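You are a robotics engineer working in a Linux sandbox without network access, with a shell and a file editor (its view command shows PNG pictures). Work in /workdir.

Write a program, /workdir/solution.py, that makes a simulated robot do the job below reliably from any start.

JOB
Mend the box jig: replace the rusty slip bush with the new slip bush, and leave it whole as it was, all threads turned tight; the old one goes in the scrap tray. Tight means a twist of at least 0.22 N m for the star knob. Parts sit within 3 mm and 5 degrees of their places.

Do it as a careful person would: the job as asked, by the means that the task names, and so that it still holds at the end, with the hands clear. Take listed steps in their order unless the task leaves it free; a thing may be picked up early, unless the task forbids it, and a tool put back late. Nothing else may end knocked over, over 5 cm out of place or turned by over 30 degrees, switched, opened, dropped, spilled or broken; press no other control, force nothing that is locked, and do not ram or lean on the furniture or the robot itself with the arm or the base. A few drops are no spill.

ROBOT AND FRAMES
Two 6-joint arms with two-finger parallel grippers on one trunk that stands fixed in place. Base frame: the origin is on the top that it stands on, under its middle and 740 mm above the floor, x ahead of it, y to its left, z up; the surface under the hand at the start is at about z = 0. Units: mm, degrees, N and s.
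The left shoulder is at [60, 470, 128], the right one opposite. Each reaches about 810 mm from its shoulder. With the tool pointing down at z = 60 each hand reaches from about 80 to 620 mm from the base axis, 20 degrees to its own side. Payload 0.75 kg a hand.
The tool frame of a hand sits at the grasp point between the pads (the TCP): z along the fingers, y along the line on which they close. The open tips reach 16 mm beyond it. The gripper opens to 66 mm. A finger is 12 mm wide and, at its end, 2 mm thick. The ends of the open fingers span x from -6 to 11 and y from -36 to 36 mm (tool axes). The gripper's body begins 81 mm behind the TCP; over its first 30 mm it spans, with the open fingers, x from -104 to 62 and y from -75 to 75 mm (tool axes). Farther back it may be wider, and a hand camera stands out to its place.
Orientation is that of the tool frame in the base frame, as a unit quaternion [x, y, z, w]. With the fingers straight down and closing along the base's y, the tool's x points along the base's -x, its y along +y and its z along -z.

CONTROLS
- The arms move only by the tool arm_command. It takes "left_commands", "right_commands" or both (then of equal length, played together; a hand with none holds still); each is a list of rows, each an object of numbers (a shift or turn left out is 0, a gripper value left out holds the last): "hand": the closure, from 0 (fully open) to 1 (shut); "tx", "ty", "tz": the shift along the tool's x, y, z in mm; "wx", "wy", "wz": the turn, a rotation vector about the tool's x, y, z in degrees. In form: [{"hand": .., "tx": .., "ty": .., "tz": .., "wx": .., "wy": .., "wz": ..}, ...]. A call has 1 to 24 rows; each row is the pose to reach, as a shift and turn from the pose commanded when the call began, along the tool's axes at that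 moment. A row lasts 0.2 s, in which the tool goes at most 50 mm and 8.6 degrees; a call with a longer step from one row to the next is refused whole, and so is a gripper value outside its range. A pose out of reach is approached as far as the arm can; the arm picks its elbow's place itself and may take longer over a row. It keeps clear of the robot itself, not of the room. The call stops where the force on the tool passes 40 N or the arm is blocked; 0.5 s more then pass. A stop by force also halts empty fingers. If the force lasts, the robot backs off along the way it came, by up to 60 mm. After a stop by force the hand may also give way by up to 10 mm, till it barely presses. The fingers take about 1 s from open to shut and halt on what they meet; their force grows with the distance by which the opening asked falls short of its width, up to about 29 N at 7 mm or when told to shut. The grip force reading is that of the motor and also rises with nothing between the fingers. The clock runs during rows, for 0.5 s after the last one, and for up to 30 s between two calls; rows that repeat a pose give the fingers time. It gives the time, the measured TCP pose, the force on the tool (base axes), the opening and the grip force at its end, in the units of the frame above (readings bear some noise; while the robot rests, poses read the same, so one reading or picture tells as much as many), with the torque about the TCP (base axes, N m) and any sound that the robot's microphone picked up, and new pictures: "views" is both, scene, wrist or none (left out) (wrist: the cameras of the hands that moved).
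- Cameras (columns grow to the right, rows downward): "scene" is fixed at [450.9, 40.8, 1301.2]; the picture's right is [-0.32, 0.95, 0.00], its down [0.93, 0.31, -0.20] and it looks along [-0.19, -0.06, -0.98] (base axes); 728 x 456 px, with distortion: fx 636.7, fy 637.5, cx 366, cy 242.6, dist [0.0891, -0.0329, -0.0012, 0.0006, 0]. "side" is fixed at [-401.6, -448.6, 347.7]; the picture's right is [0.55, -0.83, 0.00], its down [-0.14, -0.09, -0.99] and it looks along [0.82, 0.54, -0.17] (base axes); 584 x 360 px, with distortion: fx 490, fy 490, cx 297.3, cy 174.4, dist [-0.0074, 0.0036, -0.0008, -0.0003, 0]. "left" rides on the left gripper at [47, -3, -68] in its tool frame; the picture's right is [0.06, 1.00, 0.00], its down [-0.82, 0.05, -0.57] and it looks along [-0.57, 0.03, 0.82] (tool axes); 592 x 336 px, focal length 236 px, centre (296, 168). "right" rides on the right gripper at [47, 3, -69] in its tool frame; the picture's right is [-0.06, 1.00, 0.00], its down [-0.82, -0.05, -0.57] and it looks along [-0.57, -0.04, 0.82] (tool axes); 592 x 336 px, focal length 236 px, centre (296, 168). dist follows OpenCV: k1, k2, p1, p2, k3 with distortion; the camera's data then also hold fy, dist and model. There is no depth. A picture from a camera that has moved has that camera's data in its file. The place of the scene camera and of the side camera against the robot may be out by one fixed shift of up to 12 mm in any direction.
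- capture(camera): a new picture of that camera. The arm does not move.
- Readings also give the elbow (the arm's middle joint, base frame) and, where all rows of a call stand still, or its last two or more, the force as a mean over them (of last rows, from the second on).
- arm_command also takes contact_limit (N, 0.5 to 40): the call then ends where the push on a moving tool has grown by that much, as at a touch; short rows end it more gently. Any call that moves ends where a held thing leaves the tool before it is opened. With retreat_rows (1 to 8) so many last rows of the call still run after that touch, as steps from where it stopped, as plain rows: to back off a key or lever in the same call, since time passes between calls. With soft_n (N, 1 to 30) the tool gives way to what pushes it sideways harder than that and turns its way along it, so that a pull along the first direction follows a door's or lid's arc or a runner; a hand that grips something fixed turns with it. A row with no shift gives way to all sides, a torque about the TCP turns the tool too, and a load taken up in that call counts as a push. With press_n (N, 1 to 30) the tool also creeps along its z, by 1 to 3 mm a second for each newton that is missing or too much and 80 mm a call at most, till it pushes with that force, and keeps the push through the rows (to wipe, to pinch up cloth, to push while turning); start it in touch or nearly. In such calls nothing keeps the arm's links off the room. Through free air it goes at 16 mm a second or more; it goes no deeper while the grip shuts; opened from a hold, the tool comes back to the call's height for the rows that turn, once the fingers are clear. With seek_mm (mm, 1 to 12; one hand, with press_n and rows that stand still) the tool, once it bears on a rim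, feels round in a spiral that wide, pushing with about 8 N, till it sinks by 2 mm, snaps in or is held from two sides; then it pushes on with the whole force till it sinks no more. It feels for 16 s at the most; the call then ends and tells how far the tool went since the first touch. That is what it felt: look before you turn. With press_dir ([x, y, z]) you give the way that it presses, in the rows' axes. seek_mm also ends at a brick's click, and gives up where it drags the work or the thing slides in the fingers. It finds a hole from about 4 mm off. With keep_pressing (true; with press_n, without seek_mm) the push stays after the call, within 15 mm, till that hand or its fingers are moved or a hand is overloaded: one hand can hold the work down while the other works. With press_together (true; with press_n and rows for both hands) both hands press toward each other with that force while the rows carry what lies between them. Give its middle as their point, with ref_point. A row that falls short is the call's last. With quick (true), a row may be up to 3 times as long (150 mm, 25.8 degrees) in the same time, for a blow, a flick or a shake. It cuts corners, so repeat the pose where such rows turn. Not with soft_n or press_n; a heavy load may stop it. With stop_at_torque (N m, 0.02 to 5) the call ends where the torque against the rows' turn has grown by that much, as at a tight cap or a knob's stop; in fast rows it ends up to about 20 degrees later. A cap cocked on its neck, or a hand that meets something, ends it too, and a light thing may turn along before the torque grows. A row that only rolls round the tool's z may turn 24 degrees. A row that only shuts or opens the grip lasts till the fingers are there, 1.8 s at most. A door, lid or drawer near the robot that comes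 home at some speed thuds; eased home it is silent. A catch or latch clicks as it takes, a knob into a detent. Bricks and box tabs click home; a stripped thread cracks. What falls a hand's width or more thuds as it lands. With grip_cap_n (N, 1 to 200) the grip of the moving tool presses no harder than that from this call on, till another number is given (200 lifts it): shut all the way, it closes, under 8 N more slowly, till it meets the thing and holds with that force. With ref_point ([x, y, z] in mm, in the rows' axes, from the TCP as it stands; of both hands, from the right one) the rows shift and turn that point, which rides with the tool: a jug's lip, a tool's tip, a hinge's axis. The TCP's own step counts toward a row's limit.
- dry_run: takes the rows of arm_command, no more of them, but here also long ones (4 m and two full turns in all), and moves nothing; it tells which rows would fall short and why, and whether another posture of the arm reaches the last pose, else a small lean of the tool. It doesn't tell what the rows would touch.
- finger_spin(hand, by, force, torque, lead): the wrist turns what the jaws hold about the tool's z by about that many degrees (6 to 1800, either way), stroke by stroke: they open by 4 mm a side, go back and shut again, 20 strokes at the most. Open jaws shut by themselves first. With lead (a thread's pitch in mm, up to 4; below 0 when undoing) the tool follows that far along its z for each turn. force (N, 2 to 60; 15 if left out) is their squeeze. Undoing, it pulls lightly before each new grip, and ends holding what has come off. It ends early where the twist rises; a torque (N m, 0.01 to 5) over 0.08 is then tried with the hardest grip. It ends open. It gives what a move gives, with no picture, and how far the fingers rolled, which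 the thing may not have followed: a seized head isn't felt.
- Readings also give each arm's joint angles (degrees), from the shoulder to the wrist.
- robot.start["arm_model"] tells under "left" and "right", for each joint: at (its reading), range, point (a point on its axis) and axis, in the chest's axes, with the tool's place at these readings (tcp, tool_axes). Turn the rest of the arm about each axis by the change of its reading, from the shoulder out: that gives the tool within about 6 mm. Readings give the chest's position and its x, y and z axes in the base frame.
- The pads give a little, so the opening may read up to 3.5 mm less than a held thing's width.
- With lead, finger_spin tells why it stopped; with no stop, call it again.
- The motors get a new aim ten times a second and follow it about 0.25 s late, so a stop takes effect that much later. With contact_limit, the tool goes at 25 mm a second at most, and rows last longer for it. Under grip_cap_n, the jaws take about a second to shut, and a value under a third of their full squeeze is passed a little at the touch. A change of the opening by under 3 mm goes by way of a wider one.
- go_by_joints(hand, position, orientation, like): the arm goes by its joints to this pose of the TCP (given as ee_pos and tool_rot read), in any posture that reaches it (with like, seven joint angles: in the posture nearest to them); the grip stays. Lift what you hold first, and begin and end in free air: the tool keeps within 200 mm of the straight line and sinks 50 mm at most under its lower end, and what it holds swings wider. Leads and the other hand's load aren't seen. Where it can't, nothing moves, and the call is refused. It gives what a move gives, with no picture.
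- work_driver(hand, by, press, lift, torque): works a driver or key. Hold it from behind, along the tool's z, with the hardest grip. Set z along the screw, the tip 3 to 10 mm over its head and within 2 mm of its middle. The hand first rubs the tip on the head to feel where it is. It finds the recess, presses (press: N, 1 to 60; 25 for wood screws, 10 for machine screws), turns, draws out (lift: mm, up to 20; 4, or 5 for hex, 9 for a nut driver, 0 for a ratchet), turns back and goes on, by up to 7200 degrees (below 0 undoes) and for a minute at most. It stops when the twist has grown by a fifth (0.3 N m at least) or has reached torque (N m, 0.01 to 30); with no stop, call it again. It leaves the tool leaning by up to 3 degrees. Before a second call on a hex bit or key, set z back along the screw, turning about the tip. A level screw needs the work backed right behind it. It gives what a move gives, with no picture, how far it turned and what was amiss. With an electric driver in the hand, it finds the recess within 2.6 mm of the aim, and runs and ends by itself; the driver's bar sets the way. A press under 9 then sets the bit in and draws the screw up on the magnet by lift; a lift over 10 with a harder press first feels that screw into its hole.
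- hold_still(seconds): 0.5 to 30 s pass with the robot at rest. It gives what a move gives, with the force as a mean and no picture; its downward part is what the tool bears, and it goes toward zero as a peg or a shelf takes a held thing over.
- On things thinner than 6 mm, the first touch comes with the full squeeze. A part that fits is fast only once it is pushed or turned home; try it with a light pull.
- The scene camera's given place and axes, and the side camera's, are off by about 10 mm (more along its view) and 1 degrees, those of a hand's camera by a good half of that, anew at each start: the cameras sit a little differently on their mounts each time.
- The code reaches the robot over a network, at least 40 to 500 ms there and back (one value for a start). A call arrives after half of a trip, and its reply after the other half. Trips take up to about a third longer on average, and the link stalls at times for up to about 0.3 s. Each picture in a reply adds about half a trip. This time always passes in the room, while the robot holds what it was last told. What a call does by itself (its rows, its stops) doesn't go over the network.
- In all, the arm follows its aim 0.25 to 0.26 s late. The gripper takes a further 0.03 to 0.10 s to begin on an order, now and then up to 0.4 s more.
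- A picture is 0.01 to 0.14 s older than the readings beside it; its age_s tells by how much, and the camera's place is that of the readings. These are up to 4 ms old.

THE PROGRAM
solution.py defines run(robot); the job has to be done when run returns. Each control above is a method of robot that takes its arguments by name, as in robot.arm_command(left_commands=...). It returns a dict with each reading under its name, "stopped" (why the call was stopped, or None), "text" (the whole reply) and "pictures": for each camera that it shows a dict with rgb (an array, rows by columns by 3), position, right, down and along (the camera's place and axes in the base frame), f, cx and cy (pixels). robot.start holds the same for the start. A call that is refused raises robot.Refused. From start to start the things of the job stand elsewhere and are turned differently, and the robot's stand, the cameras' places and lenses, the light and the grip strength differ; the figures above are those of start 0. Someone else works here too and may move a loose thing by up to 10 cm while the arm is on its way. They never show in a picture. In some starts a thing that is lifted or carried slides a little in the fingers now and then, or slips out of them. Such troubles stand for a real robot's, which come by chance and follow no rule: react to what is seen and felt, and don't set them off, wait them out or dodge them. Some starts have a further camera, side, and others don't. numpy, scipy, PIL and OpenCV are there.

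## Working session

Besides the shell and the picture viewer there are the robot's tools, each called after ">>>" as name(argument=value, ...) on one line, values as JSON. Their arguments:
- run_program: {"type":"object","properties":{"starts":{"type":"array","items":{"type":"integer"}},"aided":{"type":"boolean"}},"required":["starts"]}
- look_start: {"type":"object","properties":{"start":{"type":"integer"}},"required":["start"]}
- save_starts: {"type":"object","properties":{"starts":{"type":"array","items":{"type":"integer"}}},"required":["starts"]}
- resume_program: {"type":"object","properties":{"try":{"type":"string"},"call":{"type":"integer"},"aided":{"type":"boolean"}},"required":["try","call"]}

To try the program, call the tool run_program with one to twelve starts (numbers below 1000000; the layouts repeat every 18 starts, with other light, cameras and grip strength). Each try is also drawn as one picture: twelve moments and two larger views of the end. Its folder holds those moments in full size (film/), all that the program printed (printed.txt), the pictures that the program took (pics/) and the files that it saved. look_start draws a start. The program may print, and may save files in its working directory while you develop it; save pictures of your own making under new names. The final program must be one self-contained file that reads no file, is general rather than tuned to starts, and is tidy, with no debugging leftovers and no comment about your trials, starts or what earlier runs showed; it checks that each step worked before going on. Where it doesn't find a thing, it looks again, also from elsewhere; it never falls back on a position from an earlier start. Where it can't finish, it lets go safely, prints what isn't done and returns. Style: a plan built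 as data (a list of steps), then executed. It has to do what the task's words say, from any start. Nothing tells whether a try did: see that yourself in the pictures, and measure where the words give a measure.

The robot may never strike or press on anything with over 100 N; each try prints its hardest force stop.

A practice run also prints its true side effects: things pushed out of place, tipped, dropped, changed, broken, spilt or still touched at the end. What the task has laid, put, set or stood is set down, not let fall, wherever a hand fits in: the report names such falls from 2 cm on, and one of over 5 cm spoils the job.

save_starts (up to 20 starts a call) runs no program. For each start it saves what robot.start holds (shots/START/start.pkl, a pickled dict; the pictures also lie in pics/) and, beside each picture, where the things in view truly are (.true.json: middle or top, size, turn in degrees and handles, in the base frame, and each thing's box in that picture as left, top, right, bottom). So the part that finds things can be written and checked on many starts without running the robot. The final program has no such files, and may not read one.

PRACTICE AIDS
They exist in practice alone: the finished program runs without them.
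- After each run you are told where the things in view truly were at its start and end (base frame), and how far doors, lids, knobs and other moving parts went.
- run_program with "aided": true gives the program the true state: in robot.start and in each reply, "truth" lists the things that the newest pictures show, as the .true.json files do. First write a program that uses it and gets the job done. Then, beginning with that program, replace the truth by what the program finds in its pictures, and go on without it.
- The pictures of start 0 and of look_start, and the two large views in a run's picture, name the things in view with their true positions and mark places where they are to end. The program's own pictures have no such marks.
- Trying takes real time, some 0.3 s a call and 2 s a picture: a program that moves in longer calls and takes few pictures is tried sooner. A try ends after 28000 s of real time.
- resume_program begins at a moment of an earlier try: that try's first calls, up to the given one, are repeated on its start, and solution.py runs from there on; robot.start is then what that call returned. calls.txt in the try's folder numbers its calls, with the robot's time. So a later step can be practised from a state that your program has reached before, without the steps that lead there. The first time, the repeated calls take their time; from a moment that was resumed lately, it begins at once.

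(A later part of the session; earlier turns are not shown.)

View /workdir/runs/052_start3023/film.png

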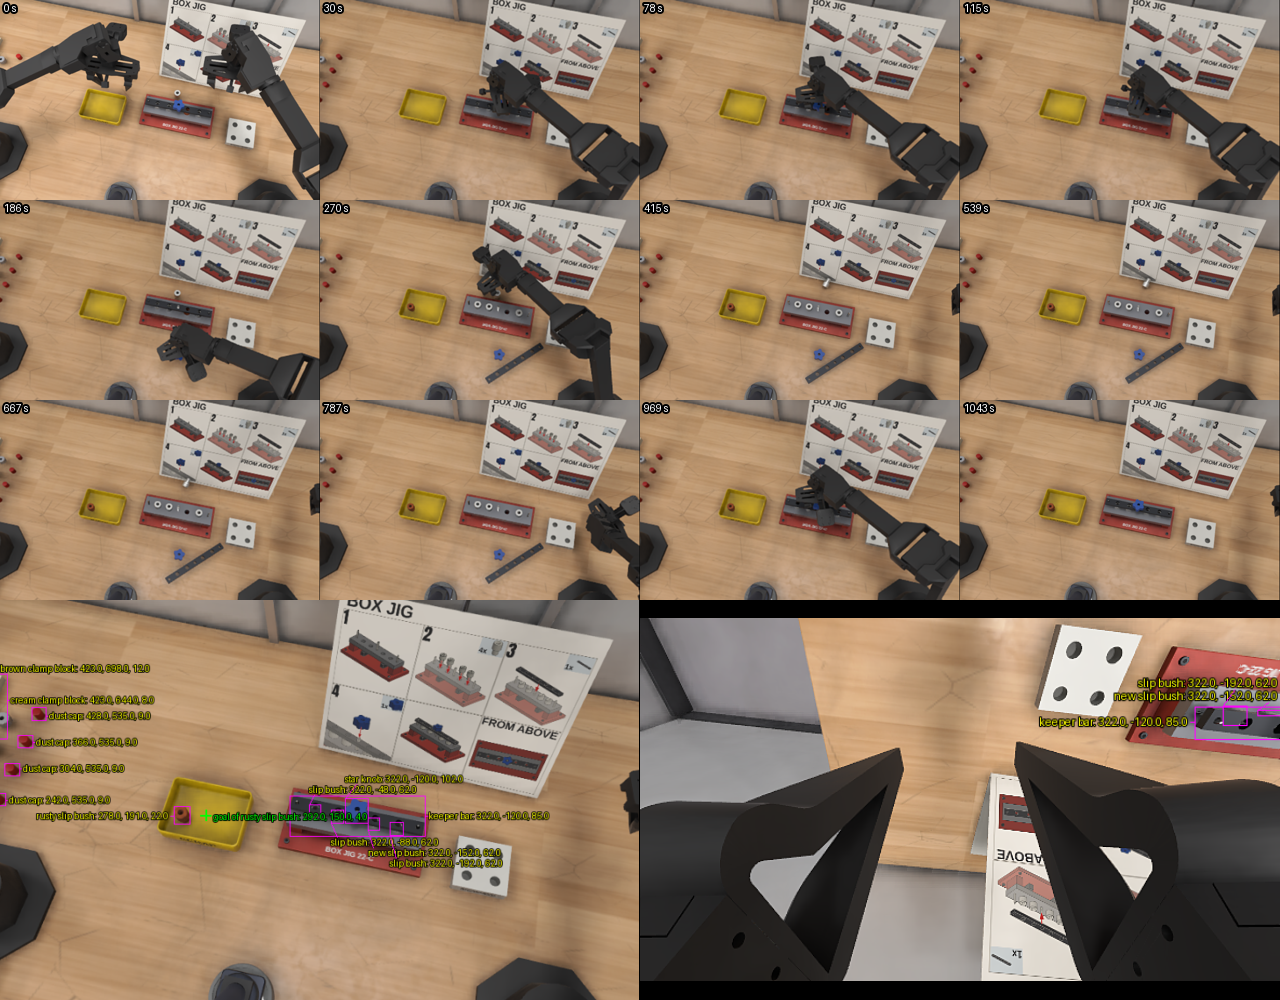

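```bash
cd /workdir && cat runs/052_start3023/printed.txt; ls runs/052_start3023 | head -30; head -c 3000 runs/052_start3023/calls.txt; cat dev/brief.sh
```

```text
Trying to fit the new bush: the new slip bush has slipped out of the fingers.
The jig is mended.
calls.txt
film
film.png
pics
printed.txt
solution.py
1 1.0 s go_by_joints
2 3.4 s arm_command
3 4.4 s go_by_joints
4 7.8 s arm_command
5 7.9 s capture
6 9.8 s capture
7 16.1 s capture
8 19.5 s arm_command
9 19.6 s capture
10 21.4 s arm_command
11 23.5 s arm_command
12 23.6 s capture
13 26.0 s arm_command
14 30.0 s arm_command
15 30.1 s capture
16 31.7 s arm_command
17 33.1 s arm_command
18 36.5 s arm_command
19 37.7 s arm_command
20 43.1 s arm_command
21 47.0 s arm_command
22 47.1 s capture
23 48.4 s arm_command
24 49.8 s arm_command
25 53.2 s arm_command
26 54.4 s arm_command
27 59.9 s arm_command
28 63.7 s arm_command
29 63.8 s capture
30 65.2 s arm_command
31 66.2 s arm_command
32 67.5 s arm_command
33 70.9 s arm_command
34 72.1 s arm_command
35 77.6 s arm_command
36 81.4 s arm_command
37 81.5 s capture
38 82.8 s arm_command
39 84.2 s arm_command
40 87.5 s arm_command
41 88.8 s arm_command
42 94.3 s arm_command
43 98.1 s arm_command
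44 98.2 s capture
45 99.5 s arm_command
46 100.9 s arm_command
47 104.3 s arm_command
48 105.5 s arm_command
49 111.0 s arm_command
50 114.8 s arm_command
51 114.9 s capture
52 116.6 s arm_command
53 120.0 s arm_command
54 121.2 s arm_command
55 126.7 s arm_command
56 130.5 s arm_command
57 130.6 s capture
58 131.9 s arm_command
59 133.1 s arm_command
60 136.5 s arm_command
61 137.7 s arm_command
62 143.2 s arm_command
63 146.9 s arm_command
64 147.0 s capture
65 148.3 s arm_command
66 149.3 s arm_command
67 150.7 s arm_command
68 154.1 s arm_command
69 155.7 s arm_command
70 161.2 s arm_command
71 165.0 s arm_command
72 165.1 s capture
73 166.3 s arm_command
74 167.7 s arm_command
75 171.1 s arm_command
76 172.7 s arm_command
77 174.7 s arm_command
78 174.8 s capture
79 177.9 s arm_command
80 178.0 s capture
81 179.5 s arm_command
82 181.5 s arm_command
83 182.5 s arm_command
84 183.7 s arm_command
85 185.5 s arm_command
86 185.8 s capture
87 187.5 s arm_command
88 192.4 s arm_command
89 192.5 s capture
90 194.1 s arm_command
91 195.3 s arm_command
92 198.7 s arm_command
93 198.8 s capture
94 203.2 s arm_command
95 203.3 s capture
96 205.1 s arm_command
97 206.9 s arm_command
98 207.9 s arm_command
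99 209.1 s arm_command
100 210.9 s arm_command
101 211.1 s capture
102 213.0 s arm_command
103 217.5 s arm_command
104 217.6 s capture
105 221.4 s arm_command
106 225.5 s arm_command
107 225.5 s capture
108 227.2 s arm_command
109 228.2 s arm_command
110 229.2 s arm_command
111 230.2 s arm_command
112 231.6 s arm_command
113 235.0 s arm_command
114 235.3 s capture
115 242.1 s arm_command
116 242.8 s arm_command
117 242.9 s capture
118 243.1 s capture
119 245.6 s arm_command
120 245.7 s capture
121 246.9 s arm_command
122 248.2 s arm_command
123 249.6 s arm_command
124 251.4 s arm_command
125 252.4 s arm_command
126 253.6 s arm_command
127 255.4 s arm_command
128 255.4 s capture
129 255.8 s capture
130 258.9 s arm_command
131 265.1 s arm_command
132 266.2 s arm_command
133 266.4 s capture
134 268.0 s arm_command
135 269.6 s arm_command
136 270.6 s arm_command
137 270.7 s c#!/bin/bash
for d in "$@"; do echo "== $d"; grep -E "STATE|DROP|LANDED|SLIDE|MOVED|PRINT|!!|seek |TEXT|Traceback|Error|pick .*=> False|^ *=> False|^ *find " $d/dbg.txt | grep -v "torque grew\|TEXT the .* tool went" | sed 's/^ *//' | cut -c1-170; done
```

```bash
cd /workdir && sed -n 420,900p solution.py
```

```text
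ROW_NAMES = ("tx", "ty", "tz", "wx", "wy", "wz")


class Trouble(Exception):
    """A step did not come off."""


class Lost(Trouble):
    """A thing is nowhere to be seen, so that another attempt is of no use."""


def pointing_down(position, yaw=0.0):
    """Fingers down; at yaw 0 they close along y, and the camera is on the robot's side."""
    return pose(position, turn(Z, yaw)[:3, :3] @ np.diag([-1.0, 1.0, -1.0]))


def fell_short(reply):
    """Why a call did not reach its last row, or None."""
    return reply["stopped"] or ("out of reach" if "out of reach" in reply["text"] else None)


def finger_edges(opening):
    """The outline of both fingers near their tips, as the hand's camera sees it."""
    points, tangents = [], []
    for side in (-1, 1):
        corners = np.array([(13.34, 12.27, -8.7), (8.66, 0.32, 16.3), (-1.13, -0.14, 15.2), (-10.39, 2.46, -9.8)])
        corners = (corners + Y * opening / 2) * (1, side, 1)
        for a, b, shares in zip(corners, corners[1:], (np.linspace(0, 0.9, 30), np.linspace(0.15, 0.85, 10),
                                                        np.linspace(0.08, 1.2, 30))):
            points.append(a + (b - a) * shares[:, None])
            tangents.append(np.tile(unit(b - a) * side, (len(shares), 1)))
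    points = np.concatenate(points)
    return Edges(points, np.concatenate(tangents), np.tile(-unit(np.ones(3)), (len(points), 1)))


FINGER_HULL = np.array([(8.7, 0, 16.3), (8.7, 0.5, 16.3), (-1.1, 0, 15.2), (13.3, 12.3, -8.7), (-10.4, 2.4, -9.8),
                        (17, 22, -28), (-20, 5, -36), (20, 60, -42), (-20, 60, -42)])


class Arm:
    """One arm: its kinematics, the play in its joints, and where its tool truly is."""

    def __init__(self, link, side):
        self.link, self.side = link, side
        model, chest = link.last["arm_model"][side], np.array(link.last["chest position"])
        self.home = pose(model["tcp"] + chest, Rotation.from_matrix(np.transpose(model["tool_axes"])).as_matrix())
        self.signs = np.r_[np.ones(5), np.sign(self.home[:3, 2] @ model["axis"][-1])]   # the roll counts clockwise
        self.zero, self.ranges = np.array(model["at"])[JOINTS] * self.signs, np.array(model["range"])[JOINTS]
        self.points = np.array(model["point"])[JOINTS] + chest
        self.axes = unit(np.array(model["axis"])[JOINTS]) * self.signs[:, None]
        self.shoulder = self.points[1]
        self.aim = None                     # the pose last commanded, while that is known
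        self.closure = 0.0
        self.way = np.zeros(6)              # the way in which each joint last went
        self.play_trim = np.zeros((2, 6))
        self.error = np.zeros(9)            # of the six joint readings and of the arm's place
        self.error_spread = np.diag(np.array([1.5, 1, 1, 2.5, 2.5, 2.5, 15, 15, 4]) ** 2)
        self.calibrated = False
        self.mount = None                   # the camera in the tool's frame

    # Readings

    @property
    def reading(self):
        last = self.link.last
        return pose(last[self.side + "_ee_pos"], Rotation.from_quat(last[self.side + "_tool_rot"]).as_matrix())

    @property
    def joints(self):
        return self.solve(self.reading, np.array(self.link.last[self.side + "_joint angles"])[JOINTS] * self.signs)

    @property
    def opening(self):
        return self.link.last[self.side + "_opening"]

    @property
    def torque(self):
        """The twist against a clockwise roll, the wrist's friction included."""
        return -self.reading[:3, 2] @ self.link.last[self.side + "_torque"]

    @property
    def upthrust(self):
        return self.link.last[self.side + "_wrist_force"][2]

    @property
    def tool(self):
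        return self.true_pose(self.joints)

    # Kinematics

    def forward(self, joints):
        """The tool's pose, and how it changes with each joint."""
        rotations = Rotation.from_rotvec(self.axes * (joints - self.zero)[:, None], degrees=True).as_matrix()
        frame, axes, points = np.eye(4), [], []
        for axis, point, rotation in zip(self.axes, self.points, rotations):
            axes.append(frame[:3, :3] @ axis)
            points.append(carry(frame, point))
            frame = frame @ pose(point - rotation @ point, rotation)
        frame = frame @ self.home
        return frame, np.r_[np.radians(np.cross(axes, frame[:3, 3] - points)).T, np.transpose(axes)]

    def true_pose(self, joints):
        return shift(*self.error[6:]) @ self.forward(joints + self.error[:6])[0]

    def solve(self, goal, joints):
        joints = np.array(joints, float)
        for _ in range(40):
            frame, slopes = self.forward(joints)
            change = np.linalg.solve(slopes.T @ slopes + 1e-5 * np.eye(6), slopes.T @ gap(goal, frame))
            joints += change / max(1, np.abs(change).max() / 15)
            if np.abs(change).max() < 1e-3:
                break
        return joints

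    def joints_for(self, goal, seed):
        return self.solve(shift(*-self.error[6:]) @ goal, seed + self.error[:6]) - self.error[:6]

    def to_wrist(self, goal):
        return carry(goal, (0, 0, -200)) - self.shoulder - self.error[6:]

    def elbow_room(self, goal):
        """By how much a pose keeps clear of the space round the arm's foot, into which the arm will not go."""
        return norm(carry(goal, (0, 0, -60)) - self.shoulder - self.error[6:] + 98 * Z) - 190

    def strain(self, goal):
        """By how much a pose is too far from the shoulder, or too close to its foot, to be taken with ease."""
        return max(0, norm(self.to_wrist(lifted(goal, 30))) - 555, 3 * (12 - self.elbow_room(goal)))

    def posture_for(self, goal, spare=5):
        """The joints, elbow up and forearm unrolled, that reach a true pose with room to spare."""
        away = self.to_wrist(goal)
        past_post = norm(self.shoulder[:2] + np.linspace(0, 1, 30)[:, None] * away[:2]).min()
        if norm(away) > 603 - spare or norm(away[:2]) < 105 + 5 * spare or past_post < 50 + 2 * spare:
            return None
        waist = np.degrees(np.arctan2(away[1], away[0])) * self.axes[0, 2]
        straight = self.forward(np.array([waist, 10, 85, 0, 85, 0]))[0]
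        roll = untwist(inverse(straight) @ goal)[5]
        joints = self.joints_for(goal, np.array([waist, 10, 85, 0, 85, roll]))
        joints[5] = wrapped(joints[5])
        inside = (joints > self.ranges[:, 0] + spare) & (joints < self.ranges[:, 1] - spare)
        return joints if inside.all() and joints[4] > 10 and norm(gap(goal, self.true_pose(joints))) < 0.5 else None

    def within_reach(self, goal):
        """The pose, drawn towards the shoulder if it is too far off."""
        for _ in range(60):
            away = self.to_wrist(goal)
            if norm(away) < 594:
                break
            goal = shift(*-3 * unit(away * (1, 1, 0))) @ goal
        return goal

    def line(self, start, end, pace):
        """Poses on the straight line between two postures, each with a posture close to it."""
        first, last = self.true_pose(start)[:3, 3], self.true_pose(end)[:3, 3]
        count = int(max(norm(last - first) / pace, np.abs(end - start).max() / 7.5)) + 1
        for share in np.arange(1, count + 1) / count:
            blend = start + share * (end - start)
            yield pose(first + share * (last - first), self.true_pose(blend)[:3, :3]), blend

    def path_through(self, goals, pace):
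        """Joint postures along straight lines, the wrist rolling the way that its range allows."""
        path = [self.joints]
        for goal in goals:
            end = self.posture_for(goal, spare=1)
            if end is None:
                raise Trouble(f"a place is out of the {self.side} hand's reach")
            path += [self.joints_for(*step) for step in self.line(path[-1], end, pace)]
        return path

    def learn_pose(self, true_tool, spread):
        """Update the errors of the readings from a tool pose that a picture shows, with its spread in tool axes."""
        self.error_spread += np.diag(np.array([0.1] * 6 + [0.7] * 3) ** 2)
        slopes = np.c_[self.forward(self.joints + self.error[:6])[1], np.eye(6)[:, :3]]
        axes = np.kron(np.eye(2), true_tool[:3, :3])
        noise = axes @ spread @ axes.T + np.diag(np.array([0.12] * 3 + [0.1] * 3) ** 2)
        gain = self.error_spread @ slopes.T @ np.linalg.inv(slopes @ self.error_spread @ slopes.T + noise)
        self.error += gain @ gap(true_tool, self.tool)
        self.error_spread -= gain @ slopes @ self.error_spread

    # Motion

    def lead(self, joints, way):
        """How far a command must lie beyond the joints to move them that way; 0 is at rest."""
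        reach = norm(self.forward(joints)[0][:2, 3] - self.shoulder[:2])
        back, forth = self.play_trim + [(-0.12, -0.0055 * reach, -0.9, -0.1, -0.3, -0.2),
                                        (0.18, 0.0, 0.05, 0.1, 0.35, 0.3)]
        return (back + forth) / 2 + way * (forth - back) / 2

    def slack_aim(self):
        """The command under which the arm rests where it is, and presses on nothing."""
        joints = self.joints
        return self.forward(joints + self.lead(joints, 0))[0]

    def take_aim(self):
        """Learn the commanded pose, by commanding the one at which the arm rests."""
        aim = self.slack_aim()
        try:
            self.link.call("go_by_joints", hand=self.side, position=aim[:3, 3].tolist(),
                           orientation=Rotation.from_matrix(aim[:3, :3]).as_quat().tolist(),
                           like=list(self.link.last[self.side + "_joint angles"]))
        except Trouble:
            aim = self.reading
        self.aim, self.way = aim, np.zeros(6)

    def send(self, aims, **options):
        """Command a run of poses; tells whether it went through without a stop."""
        poses, last = [], self.aim
        for aim in aims:
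            step = gap(aim, last)
            count = int(max(norm(step[:3]) / 48, norm(step[3:]) / 8.4)) + 1
            poses += [moved(last, step * k / count) for k in range(1, count + 1)]
            last = aim
        for first in range(0, len(poses), 24):
            part = poses[first:first + 24]
            rows = [dict(zip(ROW_NAMES, untwist(inverse(self.aim) @ p).tolist()), hand=self.closure) for p in part]
            reply = self.link.call("arm_command", **{self.side + "_commands": rows}, **options)
            self.aim = part[-1]
            if fell_short(reply):
                self.aim = None
                return False
        return True

    def move(self, *goals, pace=35.0, free=True, **options):
        """Take the tool in straight lines through true poses, leading each joint by its play."""
        if self.aim is None:
            self.take_aim()
        path = self.path_through(goals, pace)
        aims, mark = [], path[0]
        for joints in path[1:]:
            going = np.abs(joints - mark) > (0.02, 0.04, 0.06, 0.08, 0.08, 0.15)
            self.way, mark = np.where(going, np.sign(joints - mark), self.way), np.where(going, joints, mark)
            aims.append(self.forward(joints + self.lead(joints, self.way))[0])
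        if not self.send(aims + aims[-1:], **options):
            return False
        if free and norm(gap(goals[-1], self.tool)[:3]) < 5:
            short = np.clip(path[-1] - self.joints, -0.5, 0.5)
            self.play_trim = np.clip(self.play_trim + 0.25 * short * np.array([self.way < 0, self.way > 0]), -0.6, 0.6)
        return True

    def settle(self, goal, within, pace=12.0):
        """Move, and correct until the tool rests close to the goal; tells whether the way was free."""
        for _ in range(4):
            if not self.move(goal, pace=pace) or self.bears_above(goal):
                return False
            miss = gap(goal, self.tool)
            if norm(miss[:2]) < within and abs(miss[2]) < 2.5 * within and norm(miss[3:]) < 1:
                break
        return True

    def relax(self):
        if self.aim is None:
            self.take_aim()
        self.way = np.zeros(6)
        self.send([self.slack_aim()] * 2)

    def bears_above(self, goal):
        return self.tool[2, 3] > goal[2, 3] + 2.5 and self.upthrust > 7 or self.upthrust > 15

    def roll(self, angle, pace=24.0, advance=0.0, **options):
        """Turn the wrist about the fingers' axis, clockwise as seen from behind them."""
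        if self.aim is None:
            self.take_aim()
        count = min(24, int(abs(angle) / pace) + 1)
        rows = [dict(wz=angle * k / count, tz=advance * k / count, hand=self.closure) for k in range(1, count + 1)]
        reply = self.link.call("arm_command", **{self.side + "_commands": rows + rows[-1:][:24 - count]}, **options)
        self.aim = None if fell_short(reply) else self.aim @ turn(Z, angle) @ shift(z=advance)
        return not fell_short(reply)

    def seek(self, force):
        """Feel round for a hole under the part in the hand, and push it in."""
        down = (self.tool[:3, :3].T @ -Z).tolist()
        self.link.call("arm_command", **{self.side + "_commands": [dict(hand=self.closure)] * 3},
                       press_n=force, press_dir=down, seek_mm=3)
        self.aim = None

    def set_fingers(self, opening, **options):
        if self.aim is None:
            self.take_aim()
        self.closure = float(np.clip(1 - opening / FULL_OPENING, 0, 1))
        self.send([self.aim] * 2, **options)

    # Sight

    def look(self):
        """A new picture from this hand, with its camera's true pose and the fingers masked."""
        view = View(self.link.call("capture", camera=self.side)["pictures"][self.side])
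        if self.mount is not None:
            view.camera = self.tool @ self.mount
            for side in (-1, 1):
                hull = (FINGER_HULL + Y * self.opening / 2) * (1, side, 1)
                pixels = view.project(carry(inverse(self.mount), hull))
                pixels = np.clip(pixels[np.isfinite(pixels).all(1)], -9000, 9000)
                cv2.fillConvexPoly(view.hidden, cv2.convexHull(np.round(pixels).astype(np.int32)), 1)
            view.hidden = cv2.dilate(view.hidden, np.ones((7, 7), np.uint8))
        return view

    def find_mount(self):
        """Work out how the camera sits on the hand from where it sees the fingertips."""
        view, edges = self.look(), finger_edges(self.opening)
        tool = inverse(view.camera) @ self.reading
        frames = tool @ twists(grid(span(16, 1.6), span(12, 1.5), span(18, 2), [0], [0], [0]))
        fit = view.fit(lambda _: edges, frames[view.rank(edges, frames, 2.5).argmax()],
                       (6, 6, 6, 0.5, 0.5, 0.5), (6, 4, 2.5, 1.5))
        if fit.support > 0.85:
            self.mount = inverse(fit.pose)
        return self.mount is not None


class Link:
    """The robot, with its latest readings."""

    def __init__(self, robot):
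        self.robot, self.last = robot, dict(robot.start)

    def call(self, name, **arguments):
        try:
            reply = getattr(self.robot, name)(**arguments)
        except self.robot.Refused as refusal:
            raise Trouble(f"{name} was refused: {refusal}") from refusal
        self.last.update(reply)
        return reply


# ---------------------------------------------------------------- things

BUSH_ROW = (-72.0, -32.0, 32.0, 72.0)       # along the jig, from its stud
PINS = (-104.4, 104.4)
PITCH, THREAD_LENGTH = 1.25, 7.5
LOW = 22.0                                  # the height of small things on the bench
UPRIGHT = np.eye(4)
RESTING = (8, 8, 2, 0.5, 0.5, 15)           # the doubt about a thing that rests on the level
TUMBLED = (8, 8, 12, 15, 15, 15)            # and about one that rests anyhow
SURE, DOUBT = 0.47, 0.17                    # the likeness that proves a thing, and how much less is worth a look

Sighting = namedtuple("Sighting", "merit place")
by_merit = attrgetter("merit")


@dataclass(eq=False)
class Thing:
    """Something to be found; its frame has z up, and lies under its middle."""
    name: str
    shape: list
    colour: tuple
    half_size: tuple        # of its patch of colour, seen from above
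    level: float            # the height of that patch
    rests: tuple            # the poses in which it lies still, each with the turn after which it looks alike

    @property
    def sure(self):
        """The likeness that leaves no doubt; a colour that nothing else has needs less proof from edges."""
        return 0.36 if self.colour in (RUST, BLUE) else SURE


@dataclass(eq=False)
class Part(Thing):
    """A thing to be handled."""
    width: float            # between the pads
    waist: float            # the height at which the pads take it
    pad_offset: float       # of its axis along the tool's x
    across: tuple           # the tool's turns about that axis
    period: float           # the turn about its axis that makes no difference
    seat_level: float
    entry: float            # how far above its seat it meets the hole or the stud
    leeway: float           # how far the tool may lean from its axis when it is fitted

    @property
    def middle(self):
        return Z * self.shape[-1].high / 2


def bush(name, colour):
    shape = [Prism(circle(8), 0, 18, colour, [(4,)]), Prism(circle(12), 18, 34.9, colour),
             Prism(circle(10.75), 34.9, 36, colour, [(5.25,)])]
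    rests = ((UPRIGHT, 0), (shift(-22, 0, 12) @ turn(Y, 90), 360), (shift(z=36) @ turn(Y, 180), 0))
    return Part(name, shape, colour, (12, 12), 26, rests, 23, 27.5, 3, (0,), 1, 44, 18, 36)


def star(corners=60):
    angles = np.arange(corners) * 2 * np.pi / corners
    return circle(1, corners=corners) * (16.75 + 2.75 * np.cos(5 * angles))[:, None]


def bar_shape(foot):
    holes = [(6.35, 0, y) for y in BUSH_ROW] + [(3.1, 0, y) for y in PINS] + [(4.7, 0, 0)]
    return [Prism(rectangle(11, 113.8), foot, foot + 10, BLACK, holes)]


def jig_shape(empty=None, barred=True):
    """The jig with its bushes, but for one empty hole, and with or without its bar."""
    shape = [Prism(rectangle(60, 130), 0, 10, RED),
             Prism(rectangle(30, 117.6), 43.2, 62, GREY, [] if empty is None else [(8.15, 0, empty)])]
    shape += [Prism(rectangle(30, 15, 0, y), 10, 43, RED, traced=False) for y in (-100, 100)]
    shape += [Prism(circle(11.7, 0, y), 62, 80, METAL, [(5.2, 0, y)], traced=not barred)
              for y in BUSH_ROW if y != empty]
    shape += [Prism(circle(radius, 0, y, 12), 90 if barred else 62, top, METAL, traced=False)
              for radius, y, top in ((3, PINS[0], 95), (4, 0, 100), (3, PINS[1], 95))]
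    return shape + bar_shape(80) if barred else shape


UNDER_PLATE = [Prism(rectangle(30, 85), 10, 43, RED)]       # no hand gets in there from above
POST_FOOT = [Prism(circle(52), 0, 42, GREY)]                # of the robot; its rim looks like a lying bush
OLD, NEW = BUSHES = bush("rusty slip bush", RUST), bush("new slip bush", METAL)
SHANK_WIDTH, SHANK_WAIST = 15, 7
BAR = Part("keeper bar", bar_shape(0), BLACK, (11, 114), 8, ((UPRIGHT, 180), (shift(-5, 0, 11) @ turn(Y, 90), 180)),
           22, 11, 3, (90, 270), 360, 80, 20, 0)
KNOB = Part("star knob", [Prism(circle(9.7), 0, 6, METAL, [(4.3,)]), Prism(star(), 6, 24, BLUE, [(4.3,)])],
            BLUE, (16, 16), 18,
            ((UPRIGHT, 72), (shift(z=24) @ turn(Y, 180), 72), (shift(-6.3, 0, 5) @ turn(Y, 31.5), 360),
             *((shift(-15, 0, 17.1) @ turn(Y, 90) @ turn(Z, spin), 360) for spin in (18, -18))),
            33.5, 16, 0, (0, 36), 72, 90, 10, 0)
TRAY = Thing("scrap tray", [Prism(rectangle(53, 73), 0, 35, YELLOW, hollow=True)],
             YELLOW, (53, 73), 18, ((UPRIGHT, 180),))
JIG = Thing("jig", jig_shape() + [Prism(circle(19.5), 90, 114, BLUE, traced=False)],
            RED, (60, 130), 10, ((UPRIGHT, 180),))


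def posture(place):
    """0 for a part that stands upright, 1 for one that lies, 2 for one on its head."""
    return int(round(angle_between(place[:3, 2], Z) / 90))


def askew(place):
    """Tells whether a part leans on something, rather than standing or lying level."""
    return abs(wrapped(angle_between(place[:3, 2], Z), 90)) > 6


def spun_like(part, place, other):
    """Of the poses in which a part looks the same at this place, the one that is turned most like the other."""
    spin = yaw_of(inverse(place) @ other)
    return place @ turn(Z, spin - wrapped(spin, part.period))


def grips(part, place, target, leeway):
    """Poses of the tool on a part, with their costs; they lean about half way from its posture to the target's."""
    halfway = 45 * (posture(place) + posture(target))
    turns = part.across + (18, 54) * (part is KNOB and posture(place) == 1)
    pads = shift(-part.pad_offset, 0, -12 if posture(place) == 2 else -8)
    for offset, across, way in product(sorted(span(leeway, 12), key=abs), turns, (1, -1) if halfway % 180 else (1,)):
        lean = turn(Z, across) @ turn(Y, way * (halfway + offset))
        grip = shift(z=part.waist) @ lean @ pointing_down((0, 0, 0)) @ pads
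        yield grip, 0.12 * abs(offset)
        if halfway == offset == 0 and part is not BAR:
            yield grip @ shift(z=-5), 4
        if part in BUSHES and posture(place) and posture(target):
            yield shift(z=SHANK_WAIST - part.waist) @ grip, 5 + 0.12 * abs(offset)
        if offset == 0 and posture(place) == posture(target) == 1:
            yield from ((shift(*part.middle) @ lean @ pointing_down((0, 0, 0), yaw) @ pads, 6) for yaw in (90, -90))


def underside(tool):
    """From -1 to 1, how far a leaning hand has its camera below it, which then sees the bench at a flat angle."""
    return -tool[2, 0]


def girth(part, grip):
    """What a part measures between the pads, which may also take it by its ends, or a bush by its shank."""
    if abs(grip[2, 1]) > 0.8:
        return 2 * part.middle[2]
    return SHANK_WIDTH if part in BUSHES and carry(grip, (part.pad_offset, 0, 8))[2] < 16 else part.width


def laid(part, spots, way, heading):
    """The poses in which a part can be put on some spots in one posture; if it lies, then best across the heading."""
    rest = next((rest for rest, _ in part.rests if posture(rest) == way), UPRIGHT)
    if posture(rest) != 1:
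        return [spot @ rest for spot in spots]
    return [shift(*spot[:3, 3]) @ turn(Z, heading + yaw) @ shift(*rest[:3, 3]) @ turn(Y, 90)
            for spot in spots[:5] for yaw in (90, -90, 45, -45, 135, -135, 0, 180)]


def tumbles(part):
    """Turns that cover the ways in which a fallen part may have come to rest."""
    if part is BAR:
        return [turn(X, pitch) @ turn(Y, roll) for pitch, roll in grid(span(30, 10), np.arange(-60, 91, 30))]
    return [turn(Z, yaw) @ turn(Y, tilt) @ turn(Z, spin) for tilt in range(0, 181, 30)
            for yaw in np.linspace(0, 360, int(1 + 11.5 * np.sin(np.radians(tilt))), endpoint=False)
            for spin in range(0, part.period, 24)]


def wide_parts(cells, radius):
```

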